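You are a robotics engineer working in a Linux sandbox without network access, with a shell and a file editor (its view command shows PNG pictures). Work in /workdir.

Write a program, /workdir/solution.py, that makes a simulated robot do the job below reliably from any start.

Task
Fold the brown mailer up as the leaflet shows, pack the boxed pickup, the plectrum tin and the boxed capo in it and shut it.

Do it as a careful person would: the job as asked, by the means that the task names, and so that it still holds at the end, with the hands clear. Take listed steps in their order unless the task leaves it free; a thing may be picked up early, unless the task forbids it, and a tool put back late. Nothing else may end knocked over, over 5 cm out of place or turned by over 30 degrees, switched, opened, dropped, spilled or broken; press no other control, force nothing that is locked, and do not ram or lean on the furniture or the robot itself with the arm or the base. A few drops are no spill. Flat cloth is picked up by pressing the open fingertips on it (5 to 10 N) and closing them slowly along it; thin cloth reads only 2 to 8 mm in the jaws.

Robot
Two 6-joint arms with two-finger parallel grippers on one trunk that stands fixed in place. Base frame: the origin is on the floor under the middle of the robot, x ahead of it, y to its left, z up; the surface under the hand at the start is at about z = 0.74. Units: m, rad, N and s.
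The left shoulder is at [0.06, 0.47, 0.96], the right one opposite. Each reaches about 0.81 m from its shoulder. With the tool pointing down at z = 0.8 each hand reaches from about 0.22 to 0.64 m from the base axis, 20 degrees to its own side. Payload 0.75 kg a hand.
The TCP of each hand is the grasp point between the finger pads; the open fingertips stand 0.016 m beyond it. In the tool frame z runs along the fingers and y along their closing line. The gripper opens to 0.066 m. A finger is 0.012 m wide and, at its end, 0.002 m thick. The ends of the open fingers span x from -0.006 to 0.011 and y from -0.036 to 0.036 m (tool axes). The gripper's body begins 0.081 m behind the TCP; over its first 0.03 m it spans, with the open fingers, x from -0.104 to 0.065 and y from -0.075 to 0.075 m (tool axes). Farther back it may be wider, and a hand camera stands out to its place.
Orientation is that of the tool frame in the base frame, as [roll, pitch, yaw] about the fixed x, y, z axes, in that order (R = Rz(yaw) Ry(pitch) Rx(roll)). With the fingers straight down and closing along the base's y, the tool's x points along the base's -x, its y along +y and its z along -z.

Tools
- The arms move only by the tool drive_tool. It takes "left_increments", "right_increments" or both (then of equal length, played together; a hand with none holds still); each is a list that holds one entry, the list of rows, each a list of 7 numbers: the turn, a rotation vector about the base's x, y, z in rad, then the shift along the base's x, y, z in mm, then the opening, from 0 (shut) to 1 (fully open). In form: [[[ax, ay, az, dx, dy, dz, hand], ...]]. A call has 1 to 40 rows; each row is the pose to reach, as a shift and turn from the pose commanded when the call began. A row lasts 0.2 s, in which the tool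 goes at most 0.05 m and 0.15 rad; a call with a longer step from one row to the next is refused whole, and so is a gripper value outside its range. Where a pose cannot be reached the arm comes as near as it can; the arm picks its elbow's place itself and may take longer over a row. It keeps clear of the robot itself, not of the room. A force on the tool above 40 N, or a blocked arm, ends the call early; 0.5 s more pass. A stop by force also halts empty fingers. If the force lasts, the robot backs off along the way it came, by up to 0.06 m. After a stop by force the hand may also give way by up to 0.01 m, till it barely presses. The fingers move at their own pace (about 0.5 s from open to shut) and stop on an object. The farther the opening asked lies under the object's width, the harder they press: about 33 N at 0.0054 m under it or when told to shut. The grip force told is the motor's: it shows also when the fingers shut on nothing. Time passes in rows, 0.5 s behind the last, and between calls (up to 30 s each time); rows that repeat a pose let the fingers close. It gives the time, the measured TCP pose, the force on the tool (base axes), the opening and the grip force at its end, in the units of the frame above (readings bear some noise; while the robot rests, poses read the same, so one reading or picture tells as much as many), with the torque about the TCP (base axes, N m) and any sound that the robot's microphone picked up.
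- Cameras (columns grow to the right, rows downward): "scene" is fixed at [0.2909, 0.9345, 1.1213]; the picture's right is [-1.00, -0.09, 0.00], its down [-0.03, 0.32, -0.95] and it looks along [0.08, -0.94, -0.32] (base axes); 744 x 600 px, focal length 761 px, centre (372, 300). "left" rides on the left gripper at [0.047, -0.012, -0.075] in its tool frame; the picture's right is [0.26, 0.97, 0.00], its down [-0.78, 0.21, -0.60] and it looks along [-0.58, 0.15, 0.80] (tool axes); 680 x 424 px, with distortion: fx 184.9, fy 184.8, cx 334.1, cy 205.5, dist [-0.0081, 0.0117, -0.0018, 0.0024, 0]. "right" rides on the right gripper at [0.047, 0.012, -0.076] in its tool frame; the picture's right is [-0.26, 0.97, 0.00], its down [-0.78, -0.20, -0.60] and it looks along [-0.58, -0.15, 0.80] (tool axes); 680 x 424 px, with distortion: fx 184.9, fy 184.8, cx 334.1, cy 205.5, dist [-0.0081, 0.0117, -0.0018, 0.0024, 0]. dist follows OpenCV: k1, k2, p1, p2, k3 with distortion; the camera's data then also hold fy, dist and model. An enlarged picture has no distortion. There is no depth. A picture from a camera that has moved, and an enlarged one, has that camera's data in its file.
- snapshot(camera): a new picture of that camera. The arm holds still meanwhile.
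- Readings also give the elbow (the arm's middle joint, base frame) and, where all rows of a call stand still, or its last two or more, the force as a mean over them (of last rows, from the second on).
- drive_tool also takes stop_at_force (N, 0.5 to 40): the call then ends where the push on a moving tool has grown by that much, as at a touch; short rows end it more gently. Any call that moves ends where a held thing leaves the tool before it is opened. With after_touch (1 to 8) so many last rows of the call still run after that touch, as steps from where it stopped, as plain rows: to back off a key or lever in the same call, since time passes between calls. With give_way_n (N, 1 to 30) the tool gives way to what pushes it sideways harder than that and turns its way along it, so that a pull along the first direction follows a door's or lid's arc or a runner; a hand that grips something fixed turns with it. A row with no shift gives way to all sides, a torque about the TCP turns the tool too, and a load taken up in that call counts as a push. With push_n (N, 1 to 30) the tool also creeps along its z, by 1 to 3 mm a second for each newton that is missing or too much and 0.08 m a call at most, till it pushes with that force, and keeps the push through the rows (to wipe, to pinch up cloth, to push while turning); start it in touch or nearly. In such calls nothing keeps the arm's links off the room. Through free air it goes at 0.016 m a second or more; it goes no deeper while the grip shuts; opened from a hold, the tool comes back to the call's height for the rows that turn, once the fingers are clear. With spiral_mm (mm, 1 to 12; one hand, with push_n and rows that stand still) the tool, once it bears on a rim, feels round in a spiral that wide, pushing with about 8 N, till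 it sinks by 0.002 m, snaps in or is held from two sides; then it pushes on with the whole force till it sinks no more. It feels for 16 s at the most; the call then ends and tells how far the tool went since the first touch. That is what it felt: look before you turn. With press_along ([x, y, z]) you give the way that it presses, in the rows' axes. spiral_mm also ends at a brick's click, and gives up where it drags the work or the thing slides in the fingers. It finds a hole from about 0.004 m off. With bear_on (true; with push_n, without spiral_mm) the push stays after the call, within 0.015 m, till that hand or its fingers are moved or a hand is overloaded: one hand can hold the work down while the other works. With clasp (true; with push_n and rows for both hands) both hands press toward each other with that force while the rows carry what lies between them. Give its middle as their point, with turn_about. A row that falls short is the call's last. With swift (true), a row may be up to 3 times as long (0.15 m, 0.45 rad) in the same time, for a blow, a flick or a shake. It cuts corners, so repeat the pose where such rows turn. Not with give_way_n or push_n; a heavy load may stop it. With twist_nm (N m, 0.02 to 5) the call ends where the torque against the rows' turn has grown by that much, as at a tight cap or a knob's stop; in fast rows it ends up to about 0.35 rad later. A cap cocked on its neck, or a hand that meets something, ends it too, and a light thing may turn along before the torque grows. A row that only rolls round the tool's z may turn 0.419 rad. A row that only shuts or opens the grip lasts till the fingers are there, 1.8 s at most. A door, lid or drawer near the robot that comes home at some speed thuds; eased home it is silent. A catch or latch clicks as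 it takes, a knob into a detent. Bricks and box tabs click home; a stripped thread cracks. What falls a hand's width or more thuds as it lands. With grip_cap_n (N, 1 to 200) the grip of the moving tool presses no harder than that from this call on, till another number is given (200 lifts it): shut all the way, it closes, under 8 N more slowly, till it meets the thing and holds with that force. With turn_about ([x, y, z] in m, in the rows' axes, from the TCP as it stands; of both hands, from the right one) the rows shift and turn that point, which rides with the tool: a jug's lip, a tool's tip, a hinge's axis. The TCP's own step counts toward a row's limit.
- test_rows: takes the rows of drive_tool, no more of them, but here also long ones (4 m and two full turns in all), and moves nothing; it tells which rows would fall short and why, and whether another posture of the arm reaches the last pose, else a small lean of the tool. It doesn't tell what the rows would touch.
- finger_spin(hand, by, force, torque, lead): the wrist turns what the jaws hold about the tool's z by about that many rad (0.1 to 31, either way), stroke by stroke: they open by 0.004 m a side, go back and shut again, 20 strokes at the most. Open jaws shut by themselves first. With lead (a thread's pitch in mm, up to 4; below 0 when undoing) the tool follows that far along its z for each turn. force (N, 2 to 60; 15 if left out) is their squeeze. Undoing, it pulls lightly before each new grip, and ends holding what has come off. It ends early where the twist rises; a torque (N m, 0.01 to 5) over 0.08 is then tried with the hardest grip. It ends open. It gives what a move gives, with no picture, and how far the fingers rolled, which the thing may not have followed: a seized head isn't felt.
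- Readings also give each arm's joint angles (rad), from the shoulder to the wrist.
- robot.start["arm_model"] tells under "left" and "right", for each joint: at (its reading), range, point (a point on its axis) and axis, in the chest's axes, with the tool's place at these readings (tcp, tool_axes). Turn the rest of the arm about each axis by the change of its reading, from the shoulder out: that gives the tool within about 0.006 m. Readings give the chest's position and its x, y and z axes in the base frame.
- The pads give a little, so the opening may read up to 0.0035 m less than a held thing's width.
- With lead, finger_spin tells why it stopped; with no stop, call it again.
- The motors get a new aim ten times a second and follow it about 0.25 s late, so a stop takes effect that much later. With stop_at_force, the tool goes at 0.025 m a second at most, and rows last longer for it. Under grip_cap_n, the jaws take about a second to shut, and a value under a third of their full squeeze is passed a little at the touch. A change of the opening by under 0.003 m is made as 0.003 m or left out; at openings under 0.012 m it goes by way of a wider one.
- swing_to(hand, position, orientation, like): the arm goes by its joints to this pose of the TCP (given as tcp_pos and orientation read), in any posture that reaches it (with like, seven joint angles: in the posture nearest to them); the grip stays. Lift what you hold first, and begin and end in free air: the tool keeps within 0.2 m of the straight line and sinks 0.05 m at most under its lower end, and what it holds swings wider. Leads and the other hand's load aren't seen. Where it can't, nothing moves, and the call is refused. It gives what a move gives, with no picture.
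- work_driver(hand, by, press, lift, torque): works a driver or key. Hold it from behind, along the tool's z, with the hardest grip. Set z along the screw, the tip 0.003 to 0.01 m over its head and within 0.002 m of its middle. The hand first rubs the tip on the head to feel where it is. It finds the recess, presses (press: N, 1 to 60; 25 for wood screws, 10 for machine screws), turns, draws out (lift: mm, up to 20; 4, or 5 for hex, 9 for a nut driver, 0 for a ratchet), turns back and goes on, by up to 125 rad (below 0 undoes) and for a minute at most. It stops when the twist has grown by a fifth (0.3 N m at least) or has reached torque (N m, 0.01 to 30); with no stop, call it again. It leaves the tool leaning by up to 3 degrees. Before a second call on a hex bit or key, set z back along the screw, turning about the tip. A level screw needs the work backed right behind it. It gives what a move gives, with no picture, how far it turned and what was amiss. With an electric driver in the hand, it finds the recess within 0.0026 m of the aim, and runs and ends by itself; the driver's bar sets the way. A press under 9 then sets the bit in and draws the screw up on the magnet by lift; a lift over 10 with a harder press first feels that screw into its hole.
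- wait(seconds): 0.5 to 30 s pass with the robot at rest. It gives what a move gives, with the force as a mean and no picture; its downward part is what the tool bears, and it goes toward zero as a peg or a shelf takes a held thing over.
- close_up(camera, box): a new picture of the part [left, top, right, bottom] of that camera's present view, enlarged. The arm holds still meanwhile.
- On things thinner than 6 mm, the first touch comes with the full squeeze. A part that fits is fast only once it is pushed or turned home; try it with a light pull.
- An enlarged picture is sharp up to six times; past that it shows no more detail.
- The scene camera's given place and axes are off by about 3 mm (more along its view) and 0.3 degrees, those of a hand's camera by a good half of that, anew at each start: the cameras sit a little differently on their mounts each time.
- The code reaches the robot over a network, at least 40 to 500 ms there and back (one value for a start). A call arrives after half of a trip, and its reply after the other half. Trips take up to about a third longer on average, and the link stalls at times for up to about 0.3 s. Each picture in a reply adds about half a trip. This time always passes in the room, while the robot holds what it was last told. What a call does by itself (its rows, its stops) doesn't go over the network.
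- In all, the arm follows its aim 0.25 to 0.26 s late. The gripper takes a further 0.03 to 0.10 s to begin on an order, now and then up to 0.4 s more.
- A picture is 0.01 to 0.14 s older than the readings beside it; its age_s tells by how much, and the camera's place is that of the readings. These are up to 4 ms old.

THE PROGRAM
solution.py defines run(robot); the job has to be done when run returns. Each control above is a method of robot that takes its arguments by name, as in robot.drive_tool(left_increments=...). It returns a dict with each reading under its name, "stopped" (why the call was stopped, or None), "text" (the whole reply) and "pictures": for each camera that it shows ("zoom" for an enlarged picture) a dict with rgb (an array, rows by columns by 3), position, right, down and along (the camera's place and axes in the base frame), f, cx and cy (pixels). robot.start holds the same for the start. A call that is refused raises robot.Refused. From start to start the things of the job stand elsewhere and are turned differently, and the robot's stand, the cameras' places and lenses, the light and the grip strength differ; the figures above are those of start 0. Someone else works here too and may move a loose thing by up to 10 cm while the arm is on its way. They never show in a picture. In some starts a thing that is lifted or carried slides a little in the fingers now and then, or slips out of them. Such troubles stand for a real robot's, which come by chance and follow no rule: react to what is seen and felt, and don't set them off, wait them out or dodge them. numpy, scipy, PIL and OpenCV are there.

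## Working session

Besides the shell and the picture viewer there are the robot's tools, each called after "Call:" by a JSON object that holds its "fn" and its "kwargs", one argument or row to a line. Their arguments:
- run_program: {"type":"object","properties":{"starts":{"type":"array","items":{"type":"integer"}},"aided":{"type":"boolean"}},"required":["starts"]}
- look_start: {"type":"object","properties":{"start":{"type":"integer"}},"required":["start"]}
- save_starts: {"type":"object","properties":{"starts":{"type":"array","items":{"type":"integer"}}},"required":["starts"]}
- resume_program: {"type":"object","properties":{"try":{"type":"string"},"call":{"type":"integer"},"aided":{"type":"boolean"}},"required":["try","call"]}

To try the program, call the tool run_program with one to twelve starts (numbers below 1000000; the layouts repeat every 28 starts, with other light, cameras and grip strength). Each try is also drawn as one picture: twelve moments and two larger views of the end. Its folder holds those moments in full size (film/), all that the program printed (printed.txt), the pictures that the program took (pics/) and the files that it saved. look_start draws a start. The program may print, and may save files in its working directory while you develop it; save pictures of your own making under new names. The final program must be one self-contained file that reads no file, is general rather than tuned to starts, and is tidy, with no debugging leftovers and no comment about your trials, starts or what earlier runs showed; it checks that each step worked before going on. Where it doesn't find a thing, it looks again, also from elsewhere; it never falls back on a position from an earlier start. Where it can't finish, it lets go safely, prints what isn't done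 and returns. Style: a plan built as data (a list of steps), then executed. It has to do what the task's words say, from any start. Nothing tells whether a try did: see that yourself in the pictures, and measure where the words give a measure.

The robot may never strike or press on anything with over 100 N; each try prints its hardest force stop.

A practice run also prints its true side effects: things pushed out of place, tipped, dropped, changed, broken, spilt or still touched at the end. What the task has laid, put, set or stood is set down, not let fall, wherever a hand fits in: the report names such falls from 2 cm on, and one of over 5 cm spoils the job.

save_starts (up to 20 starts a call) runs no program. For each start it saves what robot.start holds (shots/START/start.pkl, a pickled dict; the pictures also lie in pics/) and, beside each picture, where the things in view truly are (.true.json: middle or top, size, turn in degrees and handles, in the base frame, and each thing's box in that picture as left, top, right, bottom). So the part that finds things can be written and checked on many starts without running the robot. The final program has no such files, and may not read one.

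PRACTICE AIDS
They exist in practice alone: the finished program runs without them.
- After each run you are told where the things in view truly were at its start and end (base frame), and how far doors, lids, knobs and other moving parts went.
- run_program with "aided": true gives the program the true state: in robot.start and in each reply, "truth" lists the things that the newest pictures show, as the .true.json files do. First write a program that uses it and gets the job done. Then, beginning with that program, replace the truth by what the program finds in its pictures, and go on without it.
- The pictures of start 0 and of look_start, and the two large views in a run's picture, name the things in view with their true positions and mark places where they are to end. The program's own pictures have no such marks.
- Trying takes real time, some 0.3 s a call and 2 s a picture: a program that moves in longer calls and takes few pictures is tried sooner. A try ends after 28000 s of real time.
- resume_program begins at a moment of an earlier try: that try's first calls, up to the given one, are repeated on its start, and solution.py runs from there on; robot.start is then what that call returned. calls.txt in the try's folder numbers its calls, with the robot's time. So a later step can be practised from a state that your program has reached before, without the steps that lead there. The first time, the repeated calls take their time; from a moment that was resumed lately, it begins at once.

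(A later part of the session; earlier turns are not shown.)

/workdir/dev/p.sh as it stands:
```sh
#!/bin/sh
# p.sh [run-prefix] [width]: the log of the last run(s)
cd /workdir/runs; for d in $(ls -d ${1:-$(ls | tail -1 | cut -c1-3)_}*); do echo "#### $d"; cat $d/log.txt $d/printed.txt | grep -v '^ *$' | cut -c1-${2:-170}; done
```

Call:
{"fn": "run_program", "kwargs": {
  "starts": [28,32,38,41,47,55],
  "aided": true
}}

```text
start 28: the program ran to its end; ended at 1086 s after 322 calls; force stops 0; side effects: wj order board was pushed out of place; picture: runs/074_start28/film.png
truly, at the start (base frame, m): brown mailer middle [0.319, 0.145, 0.741], turned -97.0 degrees; boxed pickup middle [0.397, -0.166, 0.758], turned -70.0 degrees; brown mailer inside top [0.323, 0.144, 0.743], turned -97.0 degrees; plectrum tin middle [0.319, -0.19, 0.756], turned -79.0 degrees; boxed capo middle [0.244, -0.212, 0.756], turned -68.0 degrees; brown mailer back wall middle [0.415, 0.133, 0.741], turned to -0.0 degrees (shut 90.0, open 0.0); brown mailer left back ear middle [0.429, 0.255, 0.741], turned to 0.0 degrees (shut 90.0, open 0.0); brown mailer left outer wall middle [0.335, 0.278, 0.741], turned to 0.0 degrees (shut 90.0, open 0.0); brown mailer lid middle [0.51, 0.121, 0.741], turned to -0.0 degrees (shut 90.0, open 0.0); brown mailer left wall top middle [0.34, 0.316, 0.741], turned to 0.0 degrees (shut 90.0, open 0.0); brown mailer left lid wing middle [0.524, 0.234, 0.741], turned to 0.0 degrees (shut 90.0, open 0.0); brown mailer front wall middle [0.223, 0.157, 0.741], turned to 0.0 degrees (shut 90.0, open 0.0); brown mailer right back ear middle [0.398, 0.011, 0.741], turned to 0.0 degrees (shut 90.0, open 0.0); order board middle [0.322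, -0.189, 0.744], turned -73.0 degrees; brown mailer left front ear middle [0.239, 0.278, 0.741], turned to -0.0 degrees (shut 90.0, open 0.0); brown mailer right outer wall middle [0.302, 0.012, 0.741], turned to 0.0 degrees (shut 90.0, open 0.0)
truly, at the end (base frame, m): brown mailer middle [0.426, 0.097, 0.741], turned -96.0 degrees; boxed pickup middle [0.421, -0.243, 0.758], turned -70.0 degrees; brown mailer inside top [0.43, 0.097, 0.743], turned -96.0 degrees; plectrum tin middle [0.342, -0.267, 0.756], turned -79.0 degrees; boxed capo middle [0.267, -0.289, 0.756], turned -68.0 degrees
truly, parts that move: brown mailer back wall turns from 90 (shut) to 0 (open) degrees: -0 at the start, -0 to 157.3 on the way, 83.5 at the end; brown mailer left back ear turns from 90 (shut) to 0 (open) degrees: 0 at the start, -62.4 to 139 on the way, 82.7 at the end; brown mailer left outer wall turns from 90 (shut) to 0 (open) degrees: 0 at the start, 0 to 0.4 on the way, 0 at the end; brown mailer lid turns from 90 (shut) to 0 (open) degrees: -0 at the start, -0.5 to 15.1 on the way, 1.1 at the end; brown mailer left wall top turns from 90 (shut) to 0 (open) degrees: 0 at the start, 0 to 0.7 on the way, 0.5 at the end; brown mailer left lid wing turns from 90 (shut) to 0 (open) degrees: 0 at the start, 0 to 0 on the way, 0 at the end; brown mailer front wall turns from 90 (shut) to 0 (open) degrees: 0 at the start, 0 to 90.8 on the way, 52.5 at the end; brown mailer right back ear turns from 90 (shut) to 0 (open) degrees: 0 at the start, -62.4 to 132.1 on the way, 83.8 at the end
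roll the right side wall over: no room for the right hand
roll the right side wall over: no room for the left hand to hold the mailer
* gave up: roll the right side wall over {'roll the right side wall over': 4} x=426 y=97 yaw=-6 back=84 LBE=83 front=52 RBE=84 LFE=78 RO=51 RFE=88 RT=40 RI=66

start 32: the program ran to its end; ended at 687 s after 231 calls; force stops 0; side effects: none; picture: runs/074_start32/film.png
truly, at the start (base frame, m): brown mailer middle [0.324, 0.123, 0.741], turned -124.0 degrees; boxed pickup middle [0.44, -0.233, 0.758], turned -86.0 degrees; brown mailer inside top [0.327, 0.121, 0.743], turned -124.0 degrees; plectrum tin middle [0.358, -0.234, 0.756], turned -95.0 degrees; boxed capo middle [0.28, -0.235, 0.756], turned -84.0 degrees; order board middle [0.362, -0.234, 0.744], turned -89.0 degrees; brown mailer back wall middle [0.404, 0.068, 0.741], turned to -0.0 degrees (shut 90.0, open 0.0); brown mailer right outer wall middle [0.248, 0.012, 0.741], turned to 0.0 degrees (shut 90.0, open 0.0); brown mailer right back ear middle [0.334, -0.032, 0.741], turned to 0.0 degrees (shut 90.0, open 0.0); brown mailer front wall middle [0.244, 0.178, 0.741], turned to 0.0 degrees (shut 90.0, open 0.0); brown mailer right lid wing middle [0.419, -0.079, 0.741], turned to 0.0 degrees (shut 90.0, open 0.0); brown mailer right wall top middle [0.226, -0.02, 0.741], turned to 0.0 degrees (shut 90.0, open 0.0); brown mailer left back ear middle [0.472, 0.171, 0.741], turned to 0.0 degrees (shut 90.0, open 0.0); brown mailer left outer wall middle [0.399, 0.234, 0.741], turned to 0.0 degrees (shut 90.0, open 0.0); brown mailer right front ear middle [0.176, 0.076, 0.741], turned to -0.0 degrees (shut 90.0, open 0.0); brown mailer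 lid middle [0.483, 0.015, 0.741], turned to -0.0 degrees (shut 90.0, open 0.0)
truly, at the end (base frame, m): brown mailer middle [0.382, 0.107, 0.741], turned -89.0 degrees; boxed pickup middle [0.44, -0.233, 0.758], turned -86.0 degrees; brown mailer inside top [0.386, 0.107, 0.743], turned -89.0 degrees; plectrum tin middle [0.358, -0.234, 0.756], turned -95.0 degrees; boxed capo middle [0.28, -0.235, 0.756], turned -84.0 degrees
truly, parts that move: brown mailer back wall turns from 90 (shut) to 0 (open) degrees: -0 at the start, -0 to 159 on the way, 84.7 at the end; brown mailer right outer wall turns from 90 (shut) to 0 (open) degrees: 0 at the start, 0 to 1.5 on the way, 0.3 at the end; brown mailer right back ear turns from 90 (shut) to 0 (open) degrees: 0 at the start, -67.9 to 134 on the way, 79.8 at the end; brown mailer front wall turns from 90 (shut) to 0 (open) degrees: 0 at the start, 0 to 1.1 on the way, 0.9 at the end; brown mailer right lid wing turns from 90 (shut) to 0 (open) degrees: 0 at the start, -1.5 to 1.3 on the way, -0.2 at the end; brown mailer right wall top turns from 90 (shut) to 0 (open) degrees: 0 at the start, 0 to 0.8 on the way, 0.7 at the end; brown mailer left back ear turns from 90 (shut) to 0 (open) degrees: 0 at the start, -67.9 to 138.5 on the way, 82.6 at the end; brown mailer left outer wall turns from 90 (shut) to 0 (open) degrees: 0 at the start, 0 to 0.2 on the way, 0 at the end
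fold the front wall up and its left ear in: no room for the right hand to hold the mailer
fold the front wall up and its left ear in: no room for the right hand to hold the mailer
fold the front wall up and its left ear in: no room for the right hand to hold the mailer
* gave up: fold the front wall up and its left ear in {'lay the blank square': 2, 'fold the front wall up and its left ear in': 4} x=382 y=107 back=85 RBE=80 LBE=83

start 38: the program ran to its end; ended at 1305 s after 445 calls; force stops 0; side effects: wj order board was pushed out of place; picture: runs/074_start38/film.png
truly, at the start (base frame, m): brown mailer middle [0.348, 0.236, 0.741], turned -86.0 degrees; boxed pickup middle [0.349, -0.113, 0.758], turned 63.0 degrees; brown mailer inside top [0.352, 0.236, 0.743], turned -86.0 degrees; plectrum tin middle [0.42, -0.154, 0.756], turned 54.0 degrees; boxed capo middle [0.487, -0.193, 0.756], turned 65.0 degrees; order board middle [0.416, -0.152, 0.744], turned 60.0 degrees; brown mailer back wall middle [0.445, 0.242, 0.741], turned to -0.0 degrees (shut 90.0, open 0.0); brown mailer right inner wall middle [0.361, 0.025, 0.741], turned to 0.0 degrees (shut 90.0, open 0.0); brown mailer front wall middle [0.251, 0.23, 0.741], turned to 0.0 degrees (shut 90.0, open 0.0); brown mailer left outer wall middle [0.34, 0.369, 0.741], turned to 0.0 degrees (shut 90.0, open 0.0); brown mailer right outer wall middle [0.356, 0.102, 0.741], turned to 0.0 degrees (shut 90.0, open 0.0); brown mailer left back ear middle [0.436, 0.364, 0.741], turned to 0.0 degrees (shut 90.0, open 0.0); brown mailer right back ear middle [0.451, 0.119, 0.741], turned to 0.0 degrees (shut 90.0, open 0.0); brown mailer right wall top middle [0.359, 0.063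, 0.741], turned to 0.0 degrees (shut 90.0, open 0.0); brown mailer lid middle [0.54, 0.248, 0.741], turned to -0.0 degrees (shut 90.0, open 0.0); brown mailer left front ear middle [0.245, 0.352, 0.741], turned to -0.0 degrees (shut 90.0, open 0.0)
truly, at the end (base frame, m): brown mailer middle [0.347, 0.01, 0.741], turned -90.0 degrees; boxed pickup middle [0.269, -0.246, 0.758], turned 61.0 degrees; brown mailer inside top [0.351, 0.01, 0.743], turned -90.0 degrees; plectrum tin middle [0.339, -0.29, 0.756], turned 52.0 degrees; boxed capo middle [0.405, -0.331, 0.756], turned 63.0 degrees
truly, parts that move: brown mailer back wall turns from 90 (shut) to 0 (open) degrees: -0 at the start, -0 to 161 on the way, 88 at the end; brown mailer right inner wall turns from 90 (shut) to 0 (open) degrees: 0 at the start, 0 to 111 on the way, 100.6 at the end; brown mailer front wall turns from 90 (shut) to 0 (open) degrees: 0 at the start, 0 to 90.3 on the way, 88.9 at the end; brown mailer left outer wall turns from 90 (shut) to 0 (open) degrees: 0 at the start, -2.3 to 90.3 on the way, 50 at the end; brown mailer right outer wall turns from 90 (shut) to 0 (open) degrees: 0 at the start, 0 to 90.3 on the way, 89.7 at the end; brown mailer left back ear turns from 90 (shut) to 0 (open) degrees: 0 at the start, -74.2 to 133.5 on the way, 85.2 at the end; brown mailer right back ear turns from 90 (shut) to 0 (open) degrees: 0 at the start, -74.2 to 130.9 on the way, 89.5 at the end; brown mailer right wall top turns from 90 (shut) to 0 (open) degrees: 0 at the start, 0 to 80.5 on the way, 78.7 at the end
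turn the left back ear in: stopped in row 28 (left hand): the arm was blocked (hand on something outside); the commanded pose is now the measured one
roll the left side wall over: no room for the left hand
roll the left side wall over: no room for the right hand to hold the mailer
* gave up: roll the left side wall over {'lay the blank square': 3, 'turn the left back ear in': 3, 'roll the left side wall over': 4} x=347 y=10 back=88 RI=101 front=89 LO=50 RO=90 LBE=85 RBE=90 RT=79 LFE=86 RFE=90 LT=49 LI=62

start 41: the program ran to its end; ended at 715 s after 242 calls; force stops 0; side effects: none; picture: runs/074_start41/film.png
truly, at the start (base frame, m): brown mailer middle [0.284, 0.104, 0.741], turned -68.0 degrees; boxed pickup middle [0.389, -0.223, 0.758], turned -29.0 degrees; brown mailer inside top [0.288, 0.105, 0.743], turned -68.0 degrees; plectrum tin middle [0.346, -0.292, 0.756], turned -38.0 degrees; boxed capo middle [0.304, -0.359, 0.756], turned -27.0 degrees; order board middle [0.348, -0.289, 0.744], turned -32.0 degrees; brown mailer right outer wall middle [0.335, -0.02, 0.741], turned to 0.0 degrees (shut 90.0, open 0.0); brown mailer right front ear middle [0.242, -0.046, 0.741], turned to -0.0 degrees (shut 90.0, open 0.0); brown mailer right wall top middle [0.35, -0.056, 0.741], turned to 0.0 degrees (shut 90.0, open 0.0); brown mailer right inner wall middle [0.364, -0.091, 0.741], turned to 0.0 degrees (shut 90.0, open 0.0); brown mailer front wall middle [0.195, 0.067, 0.741], turned to 0.0 degrees (shut 90.0, open 0.0); brown mailer right back ear middle [0.419, 0.027, 0.741], turned to 0.0 degrees (shut 90.0, open 0.0); brown mailer back wall middle [0.374, 0.141, 0.741], turned to -0.0 degrees (shut 90.0, open 0.0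); brown mailer left front ear middle [0.149, 0.181, 0.741], turned to -0.0 degrees (shut 90.0, open 0.0); brown mailer left outer wall middle [0.234, 0.228, 0.741], turned to 0.0 degrees (shut 90.0, open 0.0); brown mailer right lid wing middle [0.506, 0.072, 0.741], turned to 0.0 degrees (shut 90.0, open 0.0)
truly, at the end (base frame, m): brown mailer middle [0.383, 0.093, 0.741], turned -89.0 degrees; boxed pickup middle [0.376, -0.246, 0.758], turned -29.0 degrees; brown mailer inside top [0.387, 0.093, 0.743], turned -89.0 degrees; plectrum tin middle [0.332, -0.315, 0.756], turned -38.0 degrees; boxed capo middle [0.291, -0.381, 0.756], turned -27.0 degrees
truly, parts that move: brown mailer right outer wall turns from 90 (shut) to 0 (open) degrees: 0 at the start, -0.1 to 1.5 on the way, 0.3 at the end; brown mailer right front ear turns from 90 (shut) to 0 (open) degrees: -0 at the start, -0 to 1.3 on the way, 1.1 at the end; brown mailer right wall top turns from 90 (shut) to 0 (open) degrees: 0 at the start, 0 to 0.7 on the way, 0.7 at the end; brown mailer right inner wall turns from 90 (shut) to 0 (open) degrees: 0 at the start, 0 to 0.1 on the way, 0 at the end; brown mailer front wall turns from 90 (shut) to 0 (open) degrees: 0 at the start, 0 to 1.2 on the way, 0.9 at the end; brown mailer right back ear turns from 90 (shut) to 0 (open) degrees: 0 at the start, -71.9 to 133.5 on the way, 79.5 at the end; brown mailer back wall turns from 90 (shut) to 0 (open) degrees: -0 at the start, -0 to 160.3 on the way, 85.1 at the end; brown mailer left front ear turns from 90 (shut) to 0 (open) degrees: -0 at the start, -0 to 0.2 on the way, 0.2 at the end
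fold the front wall up and its left ear in: no room for the right hand to hold the mailer
fold the front wall up and its left ear in: no room for the right hand to hold the mailer
fold the front wall up and its left ear in: no room for the right hand to hold the mailer
* gave up: fold the front wall up and its left ear in {'turn the left back ear in': 2, 'fold the front wall up and its left ear in': 4} x=383 y=93 RBE=80 back=85 LBE=82 lid=2

start 47: the program ran to its end; ended at 860 s after 284 calls; force stops 2, the hardest at 40 N; side effects: wj order board was pushed out of place; picture: runs/074_start47/film.png
truly, at the start (base frame, m): brown mailer middle [0.404, 0.171, 0.741], turned -62.0 degrees; boxed pickup middle [0.506, -0.214, 0.758], turned -98.0 degrees; brown mailer inside top [0.408, 0.172, 0.743], turned -62.0 degrees; plectrum tin middle [0.426, -0.198, 0.756], turned -107.0 degrees; boxed capo middle [0.349, -0.184, 0.756], turned -96.0 degrees; brown mailer front wall middle [0.319, 0.125, 0.741], turned to 0.0 degrees (shut 90.0, open 0.0); brown mailer left front ear middle [0.263, 0.234, 0.741], turned to -0.0 degrees (shut 90.0, open 0.0); order board middle [0.43, -0.199, 0.744], turned -101.0 degrees; brown mailer right front ear middle [0.377, 0.018, 0.741], turned to -0.0 degrees (shut 90.0, open 0.0); brown mailer left outer wall middle [0.342, 0.289, 0.741], turned to 0.0 degrees (shut 90.0, open 0.0); brown mailer right outer wall middle [0.467, 0.052, 0.741], turned to 0.0 degrees (shut 90.0, open 0.0); brown mailer left wall top middle [0.324, 0.323, 0.741], turned to 0.0 degrees (shut 90.0, open 0.0); brown mailer back wall middle [0.49, 0.216, 0.741], turned to -0.0 degrees (shut 90.0, open 0.0); brown mailer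 left back ear middle [0.432, 0.324, 0.741], turned to 0.0 degrees (shut 90.0, open 0.0); brown mailer left inner wall middle [0.306, 0.357, 0.741], turned to 0.0 degrees (shut 90.0, open 0.0); brown mailer right wall top middle [0.485, 0.018, 0.741], turned to 0.0 degrees (shut 90.0, open 0.0)
truly, at the end (base frame, m): brown mailer middle [0.38, 0.106, 0.741], turned -91.0 degrees; boxed pickup middle [0.496, -0.269, 0.758], turned -98.0 degrees; brown mailer inside top [0.384, 0.105, 0.743], turned -91.0 degrees; plectrum tin middle [0.416, -0.253, 0.756], turned -107.0 degrees; boxed capo middle [0.339, -0.238, 0.756], turned -96.0 degrees
truly, parts that move: brown mailer front wall turns from 90 (shut) to 0 (open) degrees: 0 at the start, 0 to 0.8 on the way, 0.5 at the end; brown mailer left front ear turns from 90 (shut) to 0 (open) degrees: -0 at the start, -0 to 0.7 on the way, 0.4 at the end; brown mailer right front ear turns from 90 (shut) to 0 (open) degrees: -0 at the start, -0 to 1.3 on the way, 1.1 at the end; brown mailer left outer wall turns from 90 (shut) to 0 (open) degrees: 0 at the start, 0 to 0.1 on the way, 0 at the end; brown mailer right outer wall turns from 90 (shut) to 0 (open) degrees: 0 at the start, -0.1 to 1.3 on the way, 0 at the end; brown mailer left wall top turns from 90 (shut) to 0 (open) degrees: 0 at the start, 0 to 0.6 on the way, 0.6 at the end; brown mailer back wall turns from 90 (shut) to 0 (open) degrees: -0 at the start, -0 to 160.7 on the way, 83.9 at the end; brown mailer left back ear turns from 90 (shut) to 0 (open) degrees: 0 at the start, -73.3 to 139.2 on the way, 83 at the end
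lay the blank square: stopped in row 5 (right hand): the force on the tool passed its limit at 40 N (the readings are from after the stop); the commanded pose is now the measured one
fold the front wall up and its left ear in: stopped in row 10 (left hand): the force on the tool passed its limit at 40 N (the readings are from after the stop); the commanded pose is now the measured one
fold the front wall up and its left ear in: no room for the right hand to hold the mailer
fold the front wall up and its left ear in: no room for the right hand to hold the mailer
* gave up: fold the front wall up and its left ear in {'lay the blank square': 3, 'fold the front wall up and its left ear in': 4} x=380 y=106 back=84 LBE=83 RBE=82 lid=2

start 55: the program ran to its end; ended at 690 s after 231 calls; force stops 0; side effects: wj order board was pushed out of place; picture: runs/074_start55/film.png
truly, at the start (base frame, m): brown mailer middle [0.38, 0.251, 0.741], turned -80.0 degrees; boxed pickup middle [0.434, -0.161, 0.758], turned -100.0 degrees; brown mailer inside top [0.384, 0.252, 0.743], turned -80.0 degrees; plectrum tin middle [0.354, -0.143, 0.756], turned -109.0 degrees; boxed capo middle [0.278, -0.125, 0.756], turned -98.0 degrees; brown mailer back wall middle [0.476, 0.268, 0.741], turned to -0.0 degrees (shut 90.0, open 0.0); brown mailer right back ear middle [0.495, 0.147, 0.741], turned to 0.0 degrees (shut 90.0, open 0.0); order board middle [0.358, -0.144, 0.744], turned -103.0 degrees; brown mailer front wall middle [0.285, 0.234, 0.741], turned to 0.0 degrees (shut 90.0, open 0.0); brown mailer right outer wall middle [0.403, 0.119, 0.741], turned to 0.0 degrees (shut 90.0, open 0.0); brown mailer left back ear middle [0.453, 0.388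, 0.741], turned to 0.0 degrees (shut 90.0, open 0.0); brown mailer left outer wall middle [0.357, 0.383, 0.741], turned to 0.0 degrees (shut 90.0, open 0.0); brown mailer lid middle [0.57, 0.284, 0.741], turned to -0.0 degrees (shut 90.0, open 0.0); brown mailer right wall top middle [0.41, 0.081, 0.741], turned to 0.0 degrees (shut 90.0, open 0.0); brown mailer right front ear middle [0.307, 0.114, 0.741], turned to -0.0 degrees (shut 90.0, open 0.0); brown mailer left wall top middle [0.35, 0.421, 0.741], turned to 0.0 degrees (shut 90.0, open 0.0)
truly, at the end (base frame, m): brown mailer middle [0.391, 0.099, 0.741], turned -89.0 degrees; boxed pickup middle [0.406, -0.274, 0.758], turned -100.0 degrees; brown mailer inside top [0.395, 0.099, 0.743], turned -89.0 degrees; plectrum tin middle [0.327, -0.255, 0.756], turned -109.0 degrees; boxed capo middle [0.251, -0.237, 0.756], turned -99.0 degrees
truly, parts that move: brown mailer back wall turns from 90 (shut) to 0 (open) degrees: -0 at the start, -0 to 160.6 on the way, 87.2 at the end; brown mailer right back ear turns from 90 (shut) to 0 (open) degrees: 0 at the start, -73 to 126.6 on the way, 75.2 at the end; brown mailer front wall turns from 90 (shut) to 0 (open) degrees: 0 at the start, 0 to 1 on the way, 0.8 at the end; brown mailer right outer wall turns from 90 (shut) to 0 (open) degrees: 0 at the start, 0 to 1.3 on the way, 0.3 at the end; brown mailer left back ear turns from 90 (shut) to 0 (open) degrees: 0 at the start, -73 to 131.3 on the way, 78.1 at the end; brown mailer left outer wall turns from 90 (shut) to 0 (open) degrees: 0 at the start, 0 to 0.4 on the way, 0 at the end; brown mailer lid turns from 90 (shut) to 0 (open) degrees: -0 at the start, -0 to 14 on the way, 0.5 at the end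; brown mailer right wall top turns from 90 (shut) to 0 (open) degrees: 0 at the start, 0 to 0.7 on the way, 0.7 at the end
fold the front wall up and its left ear in: no room for the right hand to hold the mailer
fold the front wall up and its left ear in: no room for the right hand to hold the mailer
fold the front wall up and its left ear in: no room for the right hand to hold the mailer
* gave up: fold the front wall up and its left ear in {'lay the blank square': 2, 'fold the front wall up and its left ear in': 4} x=391 y=99 back=87 RBE=75 LBE=78
```

```bash
cd /workdir; sh dev/p.sh 074_start28 200 | grep -v '^    [0-9 ]' | tail -50; echo; sh dev/p.sh 074_start38 200 | grep -v '^    [0-9]' | tail -90
```

```text
#### 074_start28
== CP 0 before find the mailer x1 t=0
== CP 38 before find the goods x1 t=103
  goods 44 {'pickup': ([395.0, -167.0], -70), 'tin': ([317.0, -191.0], -79), 'capo': ([242.0, -213.0], -68), 'board': ([320.0, -190.0], -73)}
== CP 44 before push the board aside x1 t=121
  goods 55 {'pickup': ([419.0, -244.0], -70), 'tin': ([340.0, -268.0], -79), 'capo': ([265.0, -290.0], -68), 'board': ([344.0, -267.0], -73)}
== CP 55 before lay the blank square x1 t=147
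  look 75 x=316 y=112 yaw=-2 unseen [] moved [ 1.  12.  -2.5] fit [ 0.6  0.3 -0.1] z 1
== CP 75 before fold the back wall up x1 t=200
  look 92 LBE=19 x=315 y=109 yaw=-3 unseen [] moved [-1.6 -3.3 -0.9] fit [-0.4  1.2 -0.3] z 0
  look 106 back=79 LBE=20 x=313 y=108 yaw=-3 unseen [] moved [-1.6 -2.2  0.3] fit [-0.2  1.3 -0.1] z 1
  look 137 back=87 LBE=-25 RBE=-36 x=392 y=107 yaw=-0 unseen ['LBE'] moved [-8.   7.  -0.5] fit [ 0.6  1.9 -0.1] z 1
== CP 137 before turn the left back ear in x1 t=435
  look 164 LBE=83 RBE=-36 x=390 y=105 yaw=1 unseen [] moved [-2.6 -3.9  1.1] fit [-0.4 -0.5  0.1] z 0
== CP 164 before turn the right back ear in x1 t=546
  look 186 LBE=83 RBE=79 x=391 y=104 yaw=1 unseen [] moved [ 1.4 -0.5 -0.1] fit [ 1.1 -0.8  0. ] z 0
== CP 186 before fold the front wall up and its left ear in x1 t=642
  look 202 LFE=19 x=390 y=100 yaw=1 unseen [] moved [-2.1 -3.2 -0. ] fit [0.2 0.5 0.2] z 0
  look 215 front=60 LFE=32 x=395 y=98 yaw=-1 unseen [] moved [ 4.8 -2.5 -2.2] fit [ 0.4 -1.3  0.2] z 2
  look 229 front=88 LFE=21 RFE=1 x=403 y=99 yaw=-0 unseen [] moved [ 3.  -1.  -0.5] fit [0.5 0.7 0.1] z 0
  look 244 LFE=79 x=403 y=99 yaw=-0 unseen [] moved [-0.5 -0.7 -0.1] fit [0.8 0.1 0.2] z 0
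== CP 244 before fold the front wall up and its right ear in x1 t=831
  look 258 front=87 LFE=79 RFE=1 x=404 y=99 yaw=-0 unseen [] moved [ 4.  -1.  -0.5] fit [-1.2 -1.8  0.8] z 0
  look 273 RFE=88 x=404 y=99 yaw=-0 unseen [] moved [ 1.2  1.8 -0.8] fit [ 2.2 -1.1  0.4] z 0
== CP 273 before roll the right side wall over x1 t=937
  look 304 RO=51 RT=40 RI=66 x=404 y=99 yaw=-0 unseen [] moved [-2.2  1.1 -0.4] fit [ 1.2 -0.2 -0.1] z 0
== CP 304 before roll the right side wall over x2 t=1033
  look 314 front=52 back=84 lid=1 tuck=0 LFE=78 LBE=83 LW=0 LO=0 LT=0 LI=1 RFE=88 RBE=84 RW=1 RO=51 RT=40 RI=66 x=424 y=96 yaw=-6 unseen ['LI', 'RBE', 'RO'] moved [18.8 -2.8 -5.9] fit [-0.7  0.8 -0.2]
== CP 314 before roll the right side wall over x3 t=1062
  look 322 front=52 back=84 lid=1 tuck=0 LFE=78 LBE=83 LW=0 LO=0 LT=0 LI=1 RFE=88 RBE=84 RW=1 RO=51 RT=40 RI=66 x=424 y=96 yaw=-6 unseen ['RBE', 'RO', 'RT'] moved [ 0.7 -0.8  0.2] fit [-0.4  1.1 -0.2]
== CP 322 end t=1085
roll the right side wall over: no room for the right hand
roll the right side wall over: no room for the left hand to hold the mailer
* gave up: roll the right side wall over {'roll the right side wall over': 4} x=426 y=97 yaw=-6 back=84 LBE=83 front=52 RBE=84 LFE=78 RO=51 RFE=88 RT=40 RI=66

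#### 074_start38
== CP 0 before find the mailer x1 t=0
== CP 38 before find the goods x1 t=82
  goods 44 {'pickup': ([345.0, -114.0], 63), 'tin': ([416.0, -155.0], 54), 'capo': ([483.0, -194.0], 65), 'board': ([412.0, -153.0], 60)}
== CP 44 before push the board aside x1 t=91
  goods 55 {'pickup': ([265.0, -247.0], 61), 'tin': ([335.0, -291.0], 52), 'capo': ([401.0, -332.0], 63), 'board': ([331.0, -289.0], 58)}
== CP 55 before lay the blank square x1 t=117
     . 63 l tip [192  47   2] want [190  40   2] gap 0.0/0 F [-6  9  9] r tip [   0 -201    3] want [   0 -205    2] gap 0.0/0 F [4 8 5]
     . 64 l tip [191  40   2] want [188  33   2] gap 0.0/0 F [-6 10  9] r tip [  -1 -206    4] want [   0 -209    2] gap 0.0/0 F [5 9 5]
  look 72 x=326 y=122 yaw=-1 unseen [] moved [10.5 22.  -1.3] fit [-0.3 -0.1  0.4] z 1
== CP 72 before lay the blank square x2 t=155
     . 81 l tip [ 8 61  3] want [ 0 55  2] gap 0.0/0 F [-2  9 16] r tip [   1 -135    4] want [   0 -135    3] gap 0.0/0 F [5 8 2]
     . 82 l tip [ 2 57  3] want [-8 49  2] gap 0.0/0 F [ 2  8 12] r tip [   0 -135    4] want [  -1 -135    3] gap 0.0/0 F [3 7 3]
  look 90 x=322 y=105 yaw=-2 unseen [] moved [ 6.5  5.  -2.3] fit [-0.5  1.6  0.7] z 1
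== CP 90 before fold the back wall up x1 t=191
  look 107 LBE=20 x=320 y=102 yaw=-3 unseen [] moved [-1.5 -4.6 -1.7] fit [-0.   1.8  0.7] z 0
  look 120 back=78 LBE=20 x=315 y=99 yaw=-3 unseen [] moved [-5.  -4.8 -0.7] fit [0.3 1.6 0.2] z 1
  look 151 back=87 LBE=-25 RBE=-42 x=388 y=106 yaw=-2 unseen ['LBE'] moved [-12.5   6.   -2.3] fit [ 0.6 -1.1  0.8] z 0
== CP 151 before turn the left back ear in x1 t=391
  look 173 LBE=-38 RBE=-42 x=387 y=102 yaw=-2 unseen [] moved [-1.6 -2.9 -0.8] fit [-0.4 -0.8  0.8] z 1
== CP 173 before turn the left back ear in x2 t=477
  STOP 183 stopped in row 28 (left hand): the arm was blocked (hand on something outside); the commanded pose is now the measured one
  look 195 front=1 back=82 lid=-0 tuck=-0 LFE=0 LBE=4 LW=0 LO=0 LT=1 LI=1 RFE=1 RBE=-42 RW=-1 RO=-0 RT=1 RI=0 x=374 y=71 yaw=2 unseen ['LT', 'LI'] moved [-12.6 -30.2   3.2] fit [0.9 0.5 0.1] z 1
== CP 195 before lay the blank square x3 t=548
     . 205 l tip [ -5 129   5] want [  0 135   5] gap 0.0/0 F [-8 -1 14] r tip [   4 -143    4] want [   0 -135    3] gap 0.0/0 F [ -7 -10  12]
     . 206 l tip [  0 135   6] want [  5 141   5] gap 0.0/0 F [-6 -2 12] r tip [   7 -138    5] want [  -4 -127    3] gap 0.0/0 F [ -6 -11  13]
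     . 207 l tip [  1 135   6] want [  5 141   5] gap 0.0/0 F [-7 -3 18] r tip [   5 -136    5] want [ -11 -124    3] gap 0.0/0 F [8 6 0]
     . 208 l tip [  1 135   6] want [  4 140   5] gap 0.0/0 F [-3 -2 15] r tip [  -2 -133    4] want [ -17 -123    3] gap 0.0/0 F [9 6 0]
  look 218 x=401 y=96 yaw=-0 unseen [] moved [ 0.5 -4.  -0.3] fit [-0.5  0.4  0.1] z 0
== CP 218 before turn the left back ear in x3 t=601
  look 241 LBE=80 RBE=-42 x=400 y=94 yaw=-0 unseen [] moved [-0.5 -2.4 -0.1] fit [0.2 1.6 0.2] z 0
== CP 241 before turn the right back ear in x1 t=690
  look 263 LBE=80 RBE=78 x=399 y=94 yaw=-0 unseen [] moved [-1.2 -1.6 -0.2] fit [-0.   0.5  0.3] z 0
== CP 263 before fold the front wall up and its left ear in x1 t=782
  look 280 LFE=32 x=399 y=91 yaw=-0 unseen [] moved [ 0.  -3.5 -0.3] fit [0.4 1.1 0.2] z 1
  look 293 front=54 LFE=40 x=427 y=102 yaw=7 unseen [] moved [27.6  9.9  6.8] fit [0.3 1.6 0.1] z 1
  look 307 front=89 LFE=32 RFE=1 x=403 y=98 yaw=1 unseen [] moved [ 2.5 -2.   0.7] fit [-0.5 -0.2  0.3] z 0
  look 322 LFE=84 x=402 y=98 yaw=-0 unseen [] moved [-0.5  0.2 -1.3] fit [0.5 0.1 0.9] z 0
== CP 322 before fold the front wall up and its right ear in x1 t=973
  look 336 front=88 LFE=84 RFE=1 x=401 y=99 yaw=-1 unseen [] moved [ 0.5 -1.  -1.3] fit [0.4 0.4 1. ] z 0
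  look 351 RFE=84 x=401 y=100 yaw=-1 unseen [] moved [-0.4  0.6 -1. ] fit [0.7 1.8 0.8] z 0
== CP 351 before roll the right side wall over x1 t=1068
     . 361 l tip [-59  17  41] want [-63  13  40] gap 1.7/0 F [-4  4 15] r tip [-11 -93  40] want [-10 -95  42] gap 8.4/0 F [  4   6 -11]
        T x=409 y=103 yaw=1 back=84 RI=111 front=89 RO=90 RT=69
  HEARD 363 click, click
     . 363 r tip [-17 -94  12] want [-11 -93  28] gap 9.0/0 F [ 2  2 14]
        T x=409 y=102 yaw=0 back=88 RI=100 front=89 RO=90 RT=80
     . 365 r tip [-16 -94  11] want [-17 -94  12] gap 17.6/18 F [ 0 -1  3]
        T x=409 y=102 yaw=0 back=88 RI=100 front=88 RO=90 RT=79
     . 367 r tip [-16 -90  91] want [-16 -94  88] gap 0.0/0 F [ 5  8 -4]
        T x=409 y=102 yaw=0 back=88 RI=100 front=89 RO=90 RT=79
     . 369 r tip [-15 -95  92] want [-16 -94  88] gap 0.0/0 F [-3 -4  2]
        T x=409 y=102 yaw=0 back=88 RI=100 front=89 RO=90 RT=79
     . 371 r tip [-16 -99  85] want [-16 -94  88] gap 0.0/0 F [ 0  3 -6]
        T x=409 y=101 yaw=0 back=88 RI=100 front=89 RO=90 RT=79
  look 382 RO=90 RT=79 RI=100 x=405 y=100 yaw=-0 unseen [] moved [ 3.3 -1.8  0.2] fit [0.3 2.9 1. ] z 0
== CP 382 before roll the left side wall over x1 t=1155
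  look 395 x=344 y=7 yaw=-0 unseen [] moved [-1.5 -3.  -0.3] fit [ 0.1  1.  -0.1] z 0
     . 405 l tip [-4 90 48] want [-5 95 42] gap 16.5/0 F [  5 -10  -8] r tip [  3 -94  42] want [  2 -93  42] gap 8.4/0 F [ 0 -2 17]
        T x=348 y=9 yaw=0 front=89 LO=89 LT=89 LI=76
     . 407 l tip [-6 91 31] want [-4 90 36] gap 19.6/0 F [ 4 -7 18]
        T x=347 y=10 yaw=0 front=89 LO=89 LT=89 LI=77
     . 409 l tip [-6 92 31] want [-6 91 31] gap 16.0/18 F [ 3 -4  5]
        T x=347 y=10 yaw=0 front=89 LO=90 LT=76 LI=94
     . 411 l tip [-5 90 91] want [-6 92 88] gap 0.0/0 F [ 2 -2 -5]
        T x=347 y=10 yaw=0 LO=90 LT=70 LI=105
     . 413 l tip [-6 92 89] want [-6 92 88] gap 0.0/0 F [ 4 -7  0]
        T x=347 y=10 yaw=0 LO=90 LT=70 LI=105
     . 415 l tip [-6 93 74] want [-6 92 74] gap 0.0/0 F [ 2 -4 20]
        T x=347 y=10 yaw=0 front=89 LO=90 LT=71 LI=104
     . 417 l tip [-6 92 74] want [-6 92 74] gap 0.0/0 F [ 5 -8 28]
        T x=347 y=10 yaw=0 front=89 LO=90 LT=71 LI=104
     . 419 l tip [-7 94 87] want [-6 92 88] gap 0.0/0 F [ 0 -1 -6]
        T x=347 y=10 yaw=0 LO=57 LT=49 LI=63
  look 426 LO=50 LT=49 LI=62 x=343 y=9 yaw=-0 unseen [] moved [-1.1  1.   0.1] fit [1.6 1.  0.8] z 1
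== CP 426 before roll the left side wall over x2 t=1260
     opt 0 -24 lid#24@6 | -999 jump@4 j5
     opt 1 -24 lid#24@6 | -999 jump@4 j5
     opt 2 -24 lid#24@6 | -999 jump@4 j5
     opt 3 -23 LW#24@8 | -999 unreach@4
     opt 4 -23 LW#24@8 | -999 unreach@4
     opt 5 -23 LW#24@8 | -999 unreach@4
  look 437 front=89 back=88 lid=1 tuck=-0 LFE=86 LBE=85 LW=0 LO=50 LT=49 LI=62 RFE=90 RBE=90 RW=-1 RO=90 RT=79 RI=101 x=343 y=9 yaw=-0 unseen ['back', 'LBE', 'LO', 'LT'] moved [-1.6 -1.  -0.8] fit [1.
== CP 437 before roll the left side wall over x3 t=1291
  look 445 front=89 back=88 lid=1 tuck=-0 LFE=86 LBE=85 LW=0 LO=50 LT=49 LI=62 RFE=90 RBE=90 RW=-1 RO=90 RT=79 RI=101 x=343 y=9 yaw=-0 unseen ['RFE', 'RBE'] moved [-1.8 -0.8 -0.6] fit [ 0.5 -0.   0.2]
== CP 445 end t=1304
turn the left back ear in: stopped in row 28 (left hand): the arm was blocked (hand on something outside); the commanded pose is now the measured one
roll the left side wall over: no room for the left hand
roll the left side wall over: no room for the right hand to hold the mailer
* gave up: roll the left side wall over {'lay the blank square': 3, 'turn the left back ear in': 3, 'roll the left side wall over': 4} x=347 y=10 back=88 RI=101 front=89 LO=50 RO=90 LBE=85 RBE=90 RT=7
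```

```bash
cd /workdir; sh dev/p.sh 074_start28 170 | awk '/CP 273/,/CP 304/'; sh dev/p.sh 074_start47 170 | grep -v '^     opt' | cut -c1-150 | head -60; for s in 32 41 55; do sh dev/p.sh 074_start$s 130 | grep -E 'look|STOP|####' | head -14; done
```

```text
== CP 273 before roll the right side wall over x1 t=937
    273 right 2 at [ -10. -226.   18.] lean 45 az -100 close 100 q345 [ 1.6  0.6 -1. ]
     . 283 l tip [-65  19  39] want [-68  17  40] gap 2.0/0 F [-4  3 13] r tip [-11 -92  37] want [-10 -95  42] gap 8.4/0 F [ 9 15 -9]
        T x=407 y=103 yaw=1 back=83 front=89 RO=90 RT=68 RI=112
     . 285 r tip [-23 -94   4] want [-11 -92  25] gap 9.2/0 F [4 9 9]
        T x=405 y=100 yaw=0 back=83 front=88 RO=90 RT=70 RI=110
     . 287 r tip [-24 -93   3] want [-23 -94   4] gap 17.4/18 F [-1 -3  6]
        T x=405 y=99 yaw=0 back=83 front=88 RO=90 RT=66 RI=110
     . 289 r tip [-28 -89  88] want [-24 -93  88] gap 0.0/0 F [ 8 12 -3]
        T x=406 y=100 yaw=0 back=83 front=88 RO=51 RT=40 RI=66
     . 291 r tip [-23 -94  90] want [-24 -93  88] gap 0.0/0 F [-2 -3 -1]
        T x=406 y=100 yaw=0 back=83 front=88 RO=51 RT=40 RI=66
     . 293 r tip [-23 -93  76] want [-24 -93  74] gap 0.0/0 F [ 2  4 24]
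        T x=406 y=100 yaw=0 back=84 front=88 RO=48 RT=43 RI=74
     . 295 r tip [-23 -94  74] want [-24 -93  74] gap 0.0/0 F [ 2  3 30]
        T x=406 y=100 yaw=0 back=86 front=88 RO=48 RT=43 RI=76
     . 297 r tip [-23 -93  87] want [-24 -93  88] gap 0.0/0 F [ 5  8 -5]
        T x=406 y=100 yaw=0 back=86 front=88 RO=50 RT=40 RI=67
  look 304 RO=51 RT=40 RI=66 x=404 y=99 yaw=-0 unseen [] moved [-2.2  1.1 -0.4] fit [ 1.2 -0.2 -0.1] z 0
== CP 304 before roll the right side wall over x2 t=1033
#### 074_start47
== CP 0 before find the mailer x1 t=0
== CP 39 before find the goods x1 t=102
  goods 45 {'pickup': ([510.0, -213.0], -98), 'tin': ([430.0, -197.0], -107), 'capo': ([353.0, -183.0], -96), 'board': ([434.0, -198.0], -101)}
== CP 45 before push the board aside x1 t=118
    45 right 15 at [-104. -284.    4.] lean 0 az 0 close 141 q345 [-0.1  1.2 -0.6]
  goods 56 {'pickup': ([500.0, -268.0], -98), 'tin': ([420.0, -252.0], -107), 'capo': ([343.0, -237.0], -96), 'board': ([424.0, -253.0], -101)}
== CP 56 before lay the blank square x1 t=145
    56 left 14 at [  0. 135.   2.] lean 8 az 115 close 25 q345 [-0.1  0.5  0.2]
    60 right 4 at [  -0. -205.    3.] lean 20 az -158 close 112 q345 [-0.   0.9 -0. ]
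     . 66 l tip [  5 138   3] want [  0 135   2] gap 0.0/0 F [-2 10 16] r tip [  14 -202    1] want [   0 -205    3] gap 0.0/0 F [9 6 2]
     . 67 l tip [  1 133   4] want [ -5 132   2] gap 0.0/0 F [ 5  3 11] r tip [  -1 -207    2] want [ -14 -208    3] gap 0.0/0 F [8 7 0]
  look 75 x=353 y=104 yaw=15 unseen [] moved [38.   3.6 14.7] fit [-2.2  1.  -0.1] z 1
== CP 75 before lay the blank square x2 t=192
    75 left 15 at [ -0. 135.   2.] lean 8 az 123 close 33 q345 [-0.1  0.5  0. ]
    79 right 15 at [   0. -135.    2.] lean 8 az -138 close 132 q345 [-0.1  1.  -0. ]
     . 84 l tip [ -1 136   4] want [  0 135   2] gap 0.0/0 F [ 1  3 14] r tip [   8 -143    3] want [   0 -135    2] gap 0.0/0 F [9 6 3]
     . 85 l tip [ -1 135   3] want [  1 134   2] gap 0.0/0 F [-7  9 24] r tip [   7 -143    2] want [  -8 -127    2] gap 0.0/0 F [ -1 -15  16]
     . 86 l tip [ -1 135   3] want [  2 134   2] gap 0.0/0 F [-6  9 25] r tip [   8 -143    2] want [ -15 -118    2] gap 0.0/0 F [ -3 -26  26]
  STOP 87 stopped in row 5 (right hand): the force on the tool passed its limit at 40 N (the readings are from after the stop); the commanded pose is 
     . 87 l tip [  0 135   3] want [  0 135   3] gap 0.0/0 F [-1  0  6] r tip [   7 -142    2] want [   7 -142    2] gap 0.0/0 F [ 0  2 -1]
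  look 100 front=0 back=-0 lid=0 tuck=0 LFE=0 LBE=0 LW=0 LO=-0 LT=0 LI=-0 RFE=0 RBE=0 RW=0 RO=0 RT=0 RI=0 x=338 y=98 yaw=9 unseen ['LW', 'LI'] moved [
== CP 100 before lay the blank square x3 t=259
    100 left 15 at [  0. 135.   2.] lean 8 az 128 close 38 q345 [-0.   0.5  0. ]
    104 right 15 at [  -0. -135.    2.] lean 8 az -132 close 138 q345 [-0.1  0.9  0. ]
     . 109 l tip [ -1 137   3] want [  0 135   2] gap 0.0/0 F [ 3 -4  5] r tip [   7 -136    3] want [   0 -135    2] gap 0.0/0 F [7 8 2]
     . 110 l tip [ -1 137   3] want [  1 133   2] gap 0.0/0 F [-3  4 11] r tip [   0 -135    3] want [  -7 -134    2] gap 0.0/0 F [ 8  6 -1]
  look 118 x=323 y=101 yaw=4 unseen [] moved [8.  0.6 3.7] fit [-2.1  1.8 -0.4] z 1
== CP 118 before fold the back wall up x1 t=301
    118 right 15 at [40.  0.  5.] lean 30 az -146 close -56 q345 [-0.5  0.7 -2.3]
    122 left 14 at [ 82. 128.   4.] lean 12 az 31 close 90 q345 [-0.3  1.  -0.4]
  look 134 LBE=17 x=321 y=98 yaw=2 unseen [] moved [ 0.1 -4.8 -1.6] fit [0.6 2.8 0.2] z 0
    134 left 15 at [106. 109.  20.] lean 50 az 57 close 90 q345 [-0.9  1.3  0.5]
  look 147 back=79 LBE=20 x=317 y=97 yaw=2 unseen [] moved [-4.6 -3.8 -0.2] fit [-1.1  2.   0.5] z 1
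    147 right 9 at [  90. -118.  147.] lean 70 az -86 close 180 q345 [-1.7 -1.1  1.2]
    158 left 15 at [-3. 15. 27.] lean 15 az 90 close -0 q345 [-0.3  0.8  1. ]
  look 181 back=85 LBE=-42 RBE=-41 x=387 y=111 yaw=-2 unseen [] moved [-13.   10.6  -2.3] fit [-1.2 -2.5  0.5] z 0
== CP 181 before turn the left back ear in x1 t=516
    181 right 10 at [-25. -20.   5.] lean 30 az -116 close 154 q345 [-0.1  0.5  0. ]
    186 left 4 at [103. 116.  16.] lean 56 az 85 close -5 q345 [ 2.  -1.2 -0.9]
  look 207 LBE=83 RBE=-41 x=386 y=110 yaw=-2 unseen [] moved [ 0.2  1.5 -0.5] fit [-0.5 -0.8  0.2] z 0
== CP 207 before turn the right back ear in x1 t=618
    207 left 6 at [-25.  20.   5.] lean 30 az 109 close 19 q345 [-1.1  0.4  1.5]
    212 right -0 at [ 103. -117.   15.] lean 56 az -85 close -175 q345 [-2.  -0.9  1.3]
  look 234 LBE=83 RBE=82 x=387 y=109 yaw=-2 unseen [] moved [ 1.5 -0.2 -0.2] fit [-1.1  2.1  0.4] z 0
== CP 234 before fold the front wall up and its left ear in x1 t=727
    234 right 5 at [-45.  -0.   5.] lean 30 az -89 close 1 q345 [0.3 0.7 2.4]
    239 left 8 at [-82. 128.   4.] lean 12 az 149 close 90 q345 [ 0.1  0.4 -0.8]
  look 251 LFE=0 x=384 y=106 yaw=-1 unseen [] moved [-1.9 -5.1  0.6] fit [-2.   3.1 -0. ] z 0
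    251 left 8 at [-82. 128.   4.] lean 12 az 149 close 90 q345 [ 0.1  0.4 -0.8]
  STOP 256 stopped in row 10 (left hand): the force on the tool passed its limit at 40 N (the readings are from after the stop); the commanded pose is
  look 267 front=0 back=84 lid=2 tuck=0 LFE=0 LBE=83 LW=0 LO=0 LT=1 LI=1 RFE=1 RBE=82 RW=-1 RO=0 RT=1 RI=0 x=384 y=107 yaw=-1 unseen ['LI', 'RO', 'RT'
== CP 267 before fold the front wall up and its left ear in x2 t=815
  look 276 front=0 back=84 lid=2 tuck=0 LFE=0 LBE=83 LW=0 LO=0 LT=1 LI=1 RFE=1 RBE=82 RW=-1 RO=0 RT=0 RI=0 x=384 y=107 yaw=-1 unseen ['LBE', 'LO', 'LT
== CP 276 before fold the front wall up and its left ear in x3 t=839
  look 284 front=0 back=84 lid=2 tuck=0 LFE=0 LBE=83 LW=0 LO=0 LT=1 LI=1 RFE=1 RBE=82 RW=-1 RO=0 RT=0 RI=0 x=384 y=107 yaw=-1 unseen ['LT', 'LI'] move
== CP 284 end t=860
lay the blank square: stopped in row 5 (right hand): the force on the tool passed its limit at 40 N (the readings are from after the stop); the comman
fold the front wall up and its left ear in: stopped in row 10 (left hand): the force on the tool passed its limit at 40 N (the readings are from after
fold the front wall up and its left ear in: no room for the right hand to hold the mailer
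#### 074_start32
  look 65 x=320 y=101 yaw=-19 unseen [] moved [  4.9   1.1 -19.5] fit [0.6 0.5 0.5] z 1
  look 83 x=322 y=100 yaw=-5 unseen [] moved [ 6.9  0.1 -5.5] fit [0.9 0.8 0.4] z 1
  look 100 LBE=1 x=320 y=97 yaw=-6 unseen [] moved [-2.9 -3.8 -1.4] fit [-0.6  3.   0.3] z 0
  look 112 LBE=20 x=320 y=95 yaw=-7 unseen [] moved [ 0.6 -5.  -1.3] fit [0.9 3.8 0. ] z 0
  look 125 back=78 LBE=20 x=319 y=94 yaw=-8 unseen [] moved [-1.9 -4.8 -1. ] fit [-0.8 -2.   0.7] z 1
  look 155 back=88 LBE=-25 RBE=-39 x=390 y=109 yaw=-1 unseen ['LBE'] moved [-10.1   9.1  -1.5] fit [ 0.1 -1.5  0.6] z 0
  look 182 LBE=83 RBE=-39 x=388 y=107 yaw=-0 unseen [] moved [-2.1 -0.5  0.4] fit [-0.2  1.5  0. ] z 0
  look 204 LBE=83 RBE=80 x=389 y=106 yaw=-0 unseen [] moved [ 1.2 -2.5 -0. ] fit [-1.7 -1.1  0.6] z 0
  look 213 front=1 back=85 lid=1 tuck=0 LFE=0 LBE=83 LW=0 LO=0 LT=1 LI=1 RFE=1 RBE=80 RW=-0 RO=0 RT=1 RI=-0 x=389 y=106 yaw=-0 uns
  look 222 front=1 back=85 lid=1 tuck=0 LFE=0 LBE=83 LW=0 LO=0 LT=1 LI=1 RFE=1 RBE=80 RW=-0 RO=0 RT=1 RI=-0 x=389 y=106 yaw=-0 uns
  look 231 front=1 back=85 lid=1 tuck=0 LFE=0 LBE=83 LW=0 LO=0 LT=1 LI=1 RFE=1 RBE=80 RW=-0 RO=0 RT=1 RI=-0 x=389 y=106 yaw=-0 uns
#### 074_start41
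  look 75 x=312 y=101 yaw=5 unseen [] moved [-3.   0.8  5.1] fit [ 0.3  0.9 -0.1] z 1
  look 92 LBE=22 x=312 y=100 yaw=4 unseen [] moved [-0.3 -1.9 -0.9] fit [-1.9  1.   0.1] z 0
  look 105 back=79 LBE=19 x=304 y=99 yaw=5 unseen [] moved [-6.1 -2.   0.9] fit [-1.9  1.1  0.2] z 1
  look 138 back=89 LBE=-25 RBE=-41 x=393 y=101 yaw=0 unseen ['LBE'] moved [-7.   0.8  0.1] fit [-0.8  2.3  0.1] z 0
  look 165 LBE=-41 RBE=-41 x=392 y=99 yaw=0 unseen [] moved [-0.2 -4.3 -0.1] fit [-0.7  1.9  0.1] z 0
  look 192 LBE=82 RBE=-41 x=388 y=99 yaw=2 unseen [] moved [-3.3 -1.9  1.9] fit [-0.   2.1  0.1] z 0
  look 215 LBE=82 RBE=80 x=388 y=99 yaw=2 unseen [] moved [ 0.  -2.1 -0.1] fit [-0.9  0.9 -0.1] z 0
  look 224 front=1 back=85 lid=2 tuck=0 LFE=0 LBE=82 LW=0 LO=0 LT=1 LI=1 RFE=1 RBE=80 RW=0 RO=0 RT=1 RI=0 x=388 y=99 yaw=2 unseen 
  look 233 front=1 back=85 lid=2 tuck=0 LFE=0 LBE=82 LW=0 LO=0 LT=1 LI=1 RFE=1 RBE=80 RW=0 RO=0 RT=1 RI=0 x=388 y=99 yaw=2 unseen 
  look 242 front=1 back=85 lid=2 tuck=0 LFE=0 LBE=82 LW=0 LO=0 LT=1 LI=1 RFE=1 RBE=80 RW=0 RO=0 RT=1 RI=0 x=388 y=99 yaw=2 unseen 
#### 074_start55
  look 76 x=334 y=123 yaw=-0 unseen [] moved [18.8 23.1 -0.1] fit [-0.   1.4  0.4] z 1
  look 96 x=319 y=98 yaw=-0 unseen [] moved [ 3.8 -1.9 -0.1] fit [-0.3  0.1 -0.2] z 1
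  look 113 LBE=19 x=319 y=96 yaw=-2 unseen [] moved [ 0.3 -2.1 -1.8] fit [0.6 3.1 0.3] z 0
  look 127 back=78 LBE=20 x=317 y=96 yaw=-2 unseen [] moved [-2.6 -3.1 -0.3] fit [-0.2  0.6  0.7] z 1
  look 157 back=90 LBE=-42 RBE=-42 x=389 y=101 yaw=1 unseen [] moved [-11.2   1.1   0.9] fit [-0.7  0.7 -0. ] z 0
  look 183 LBE=78 RBE=-42 x=388 y=98 yaw=1 unseen [] moved [-0.3 -3.7  0. ] fit [-1.6  0.7  0.1] z 0
  look 205 LBE=78 RBE=75 x=388 y=98 yaw=1 unseen [] moved [ 1.6 -0.7 -0.1] fit [-0.   1.5  0.3] z 0
  look 214 front=1 back=87 lid=0 tuck=0 LFE=1 LBE=78 LW=0 LO=0 LT=1 LI=1 RFE=1 RBE=75 RW=1 RO=0 RT=1 RI=0 x=388 y=98 yaw=1 unseen 
  look 223 front=1 back=87 lid=0 tuck=0 LFE=1 LBE=78 LW=0 LO=0 LT=1 LI=1 RFE=1 RBE=75 RW=1 RO=0 RT=1 RI=0 x=388 y=98 yaw=1 unseen 
  look 231 front=1 back=87 lid=0 tuck=0 LFE=1 LBE=78 LW=0 LO=0 LT=1 LI=1 RFE=1 RBE=75 RW=1 RO=0 RT=1 RI=0 x=388 y=98 yaw=1 unseen 
```

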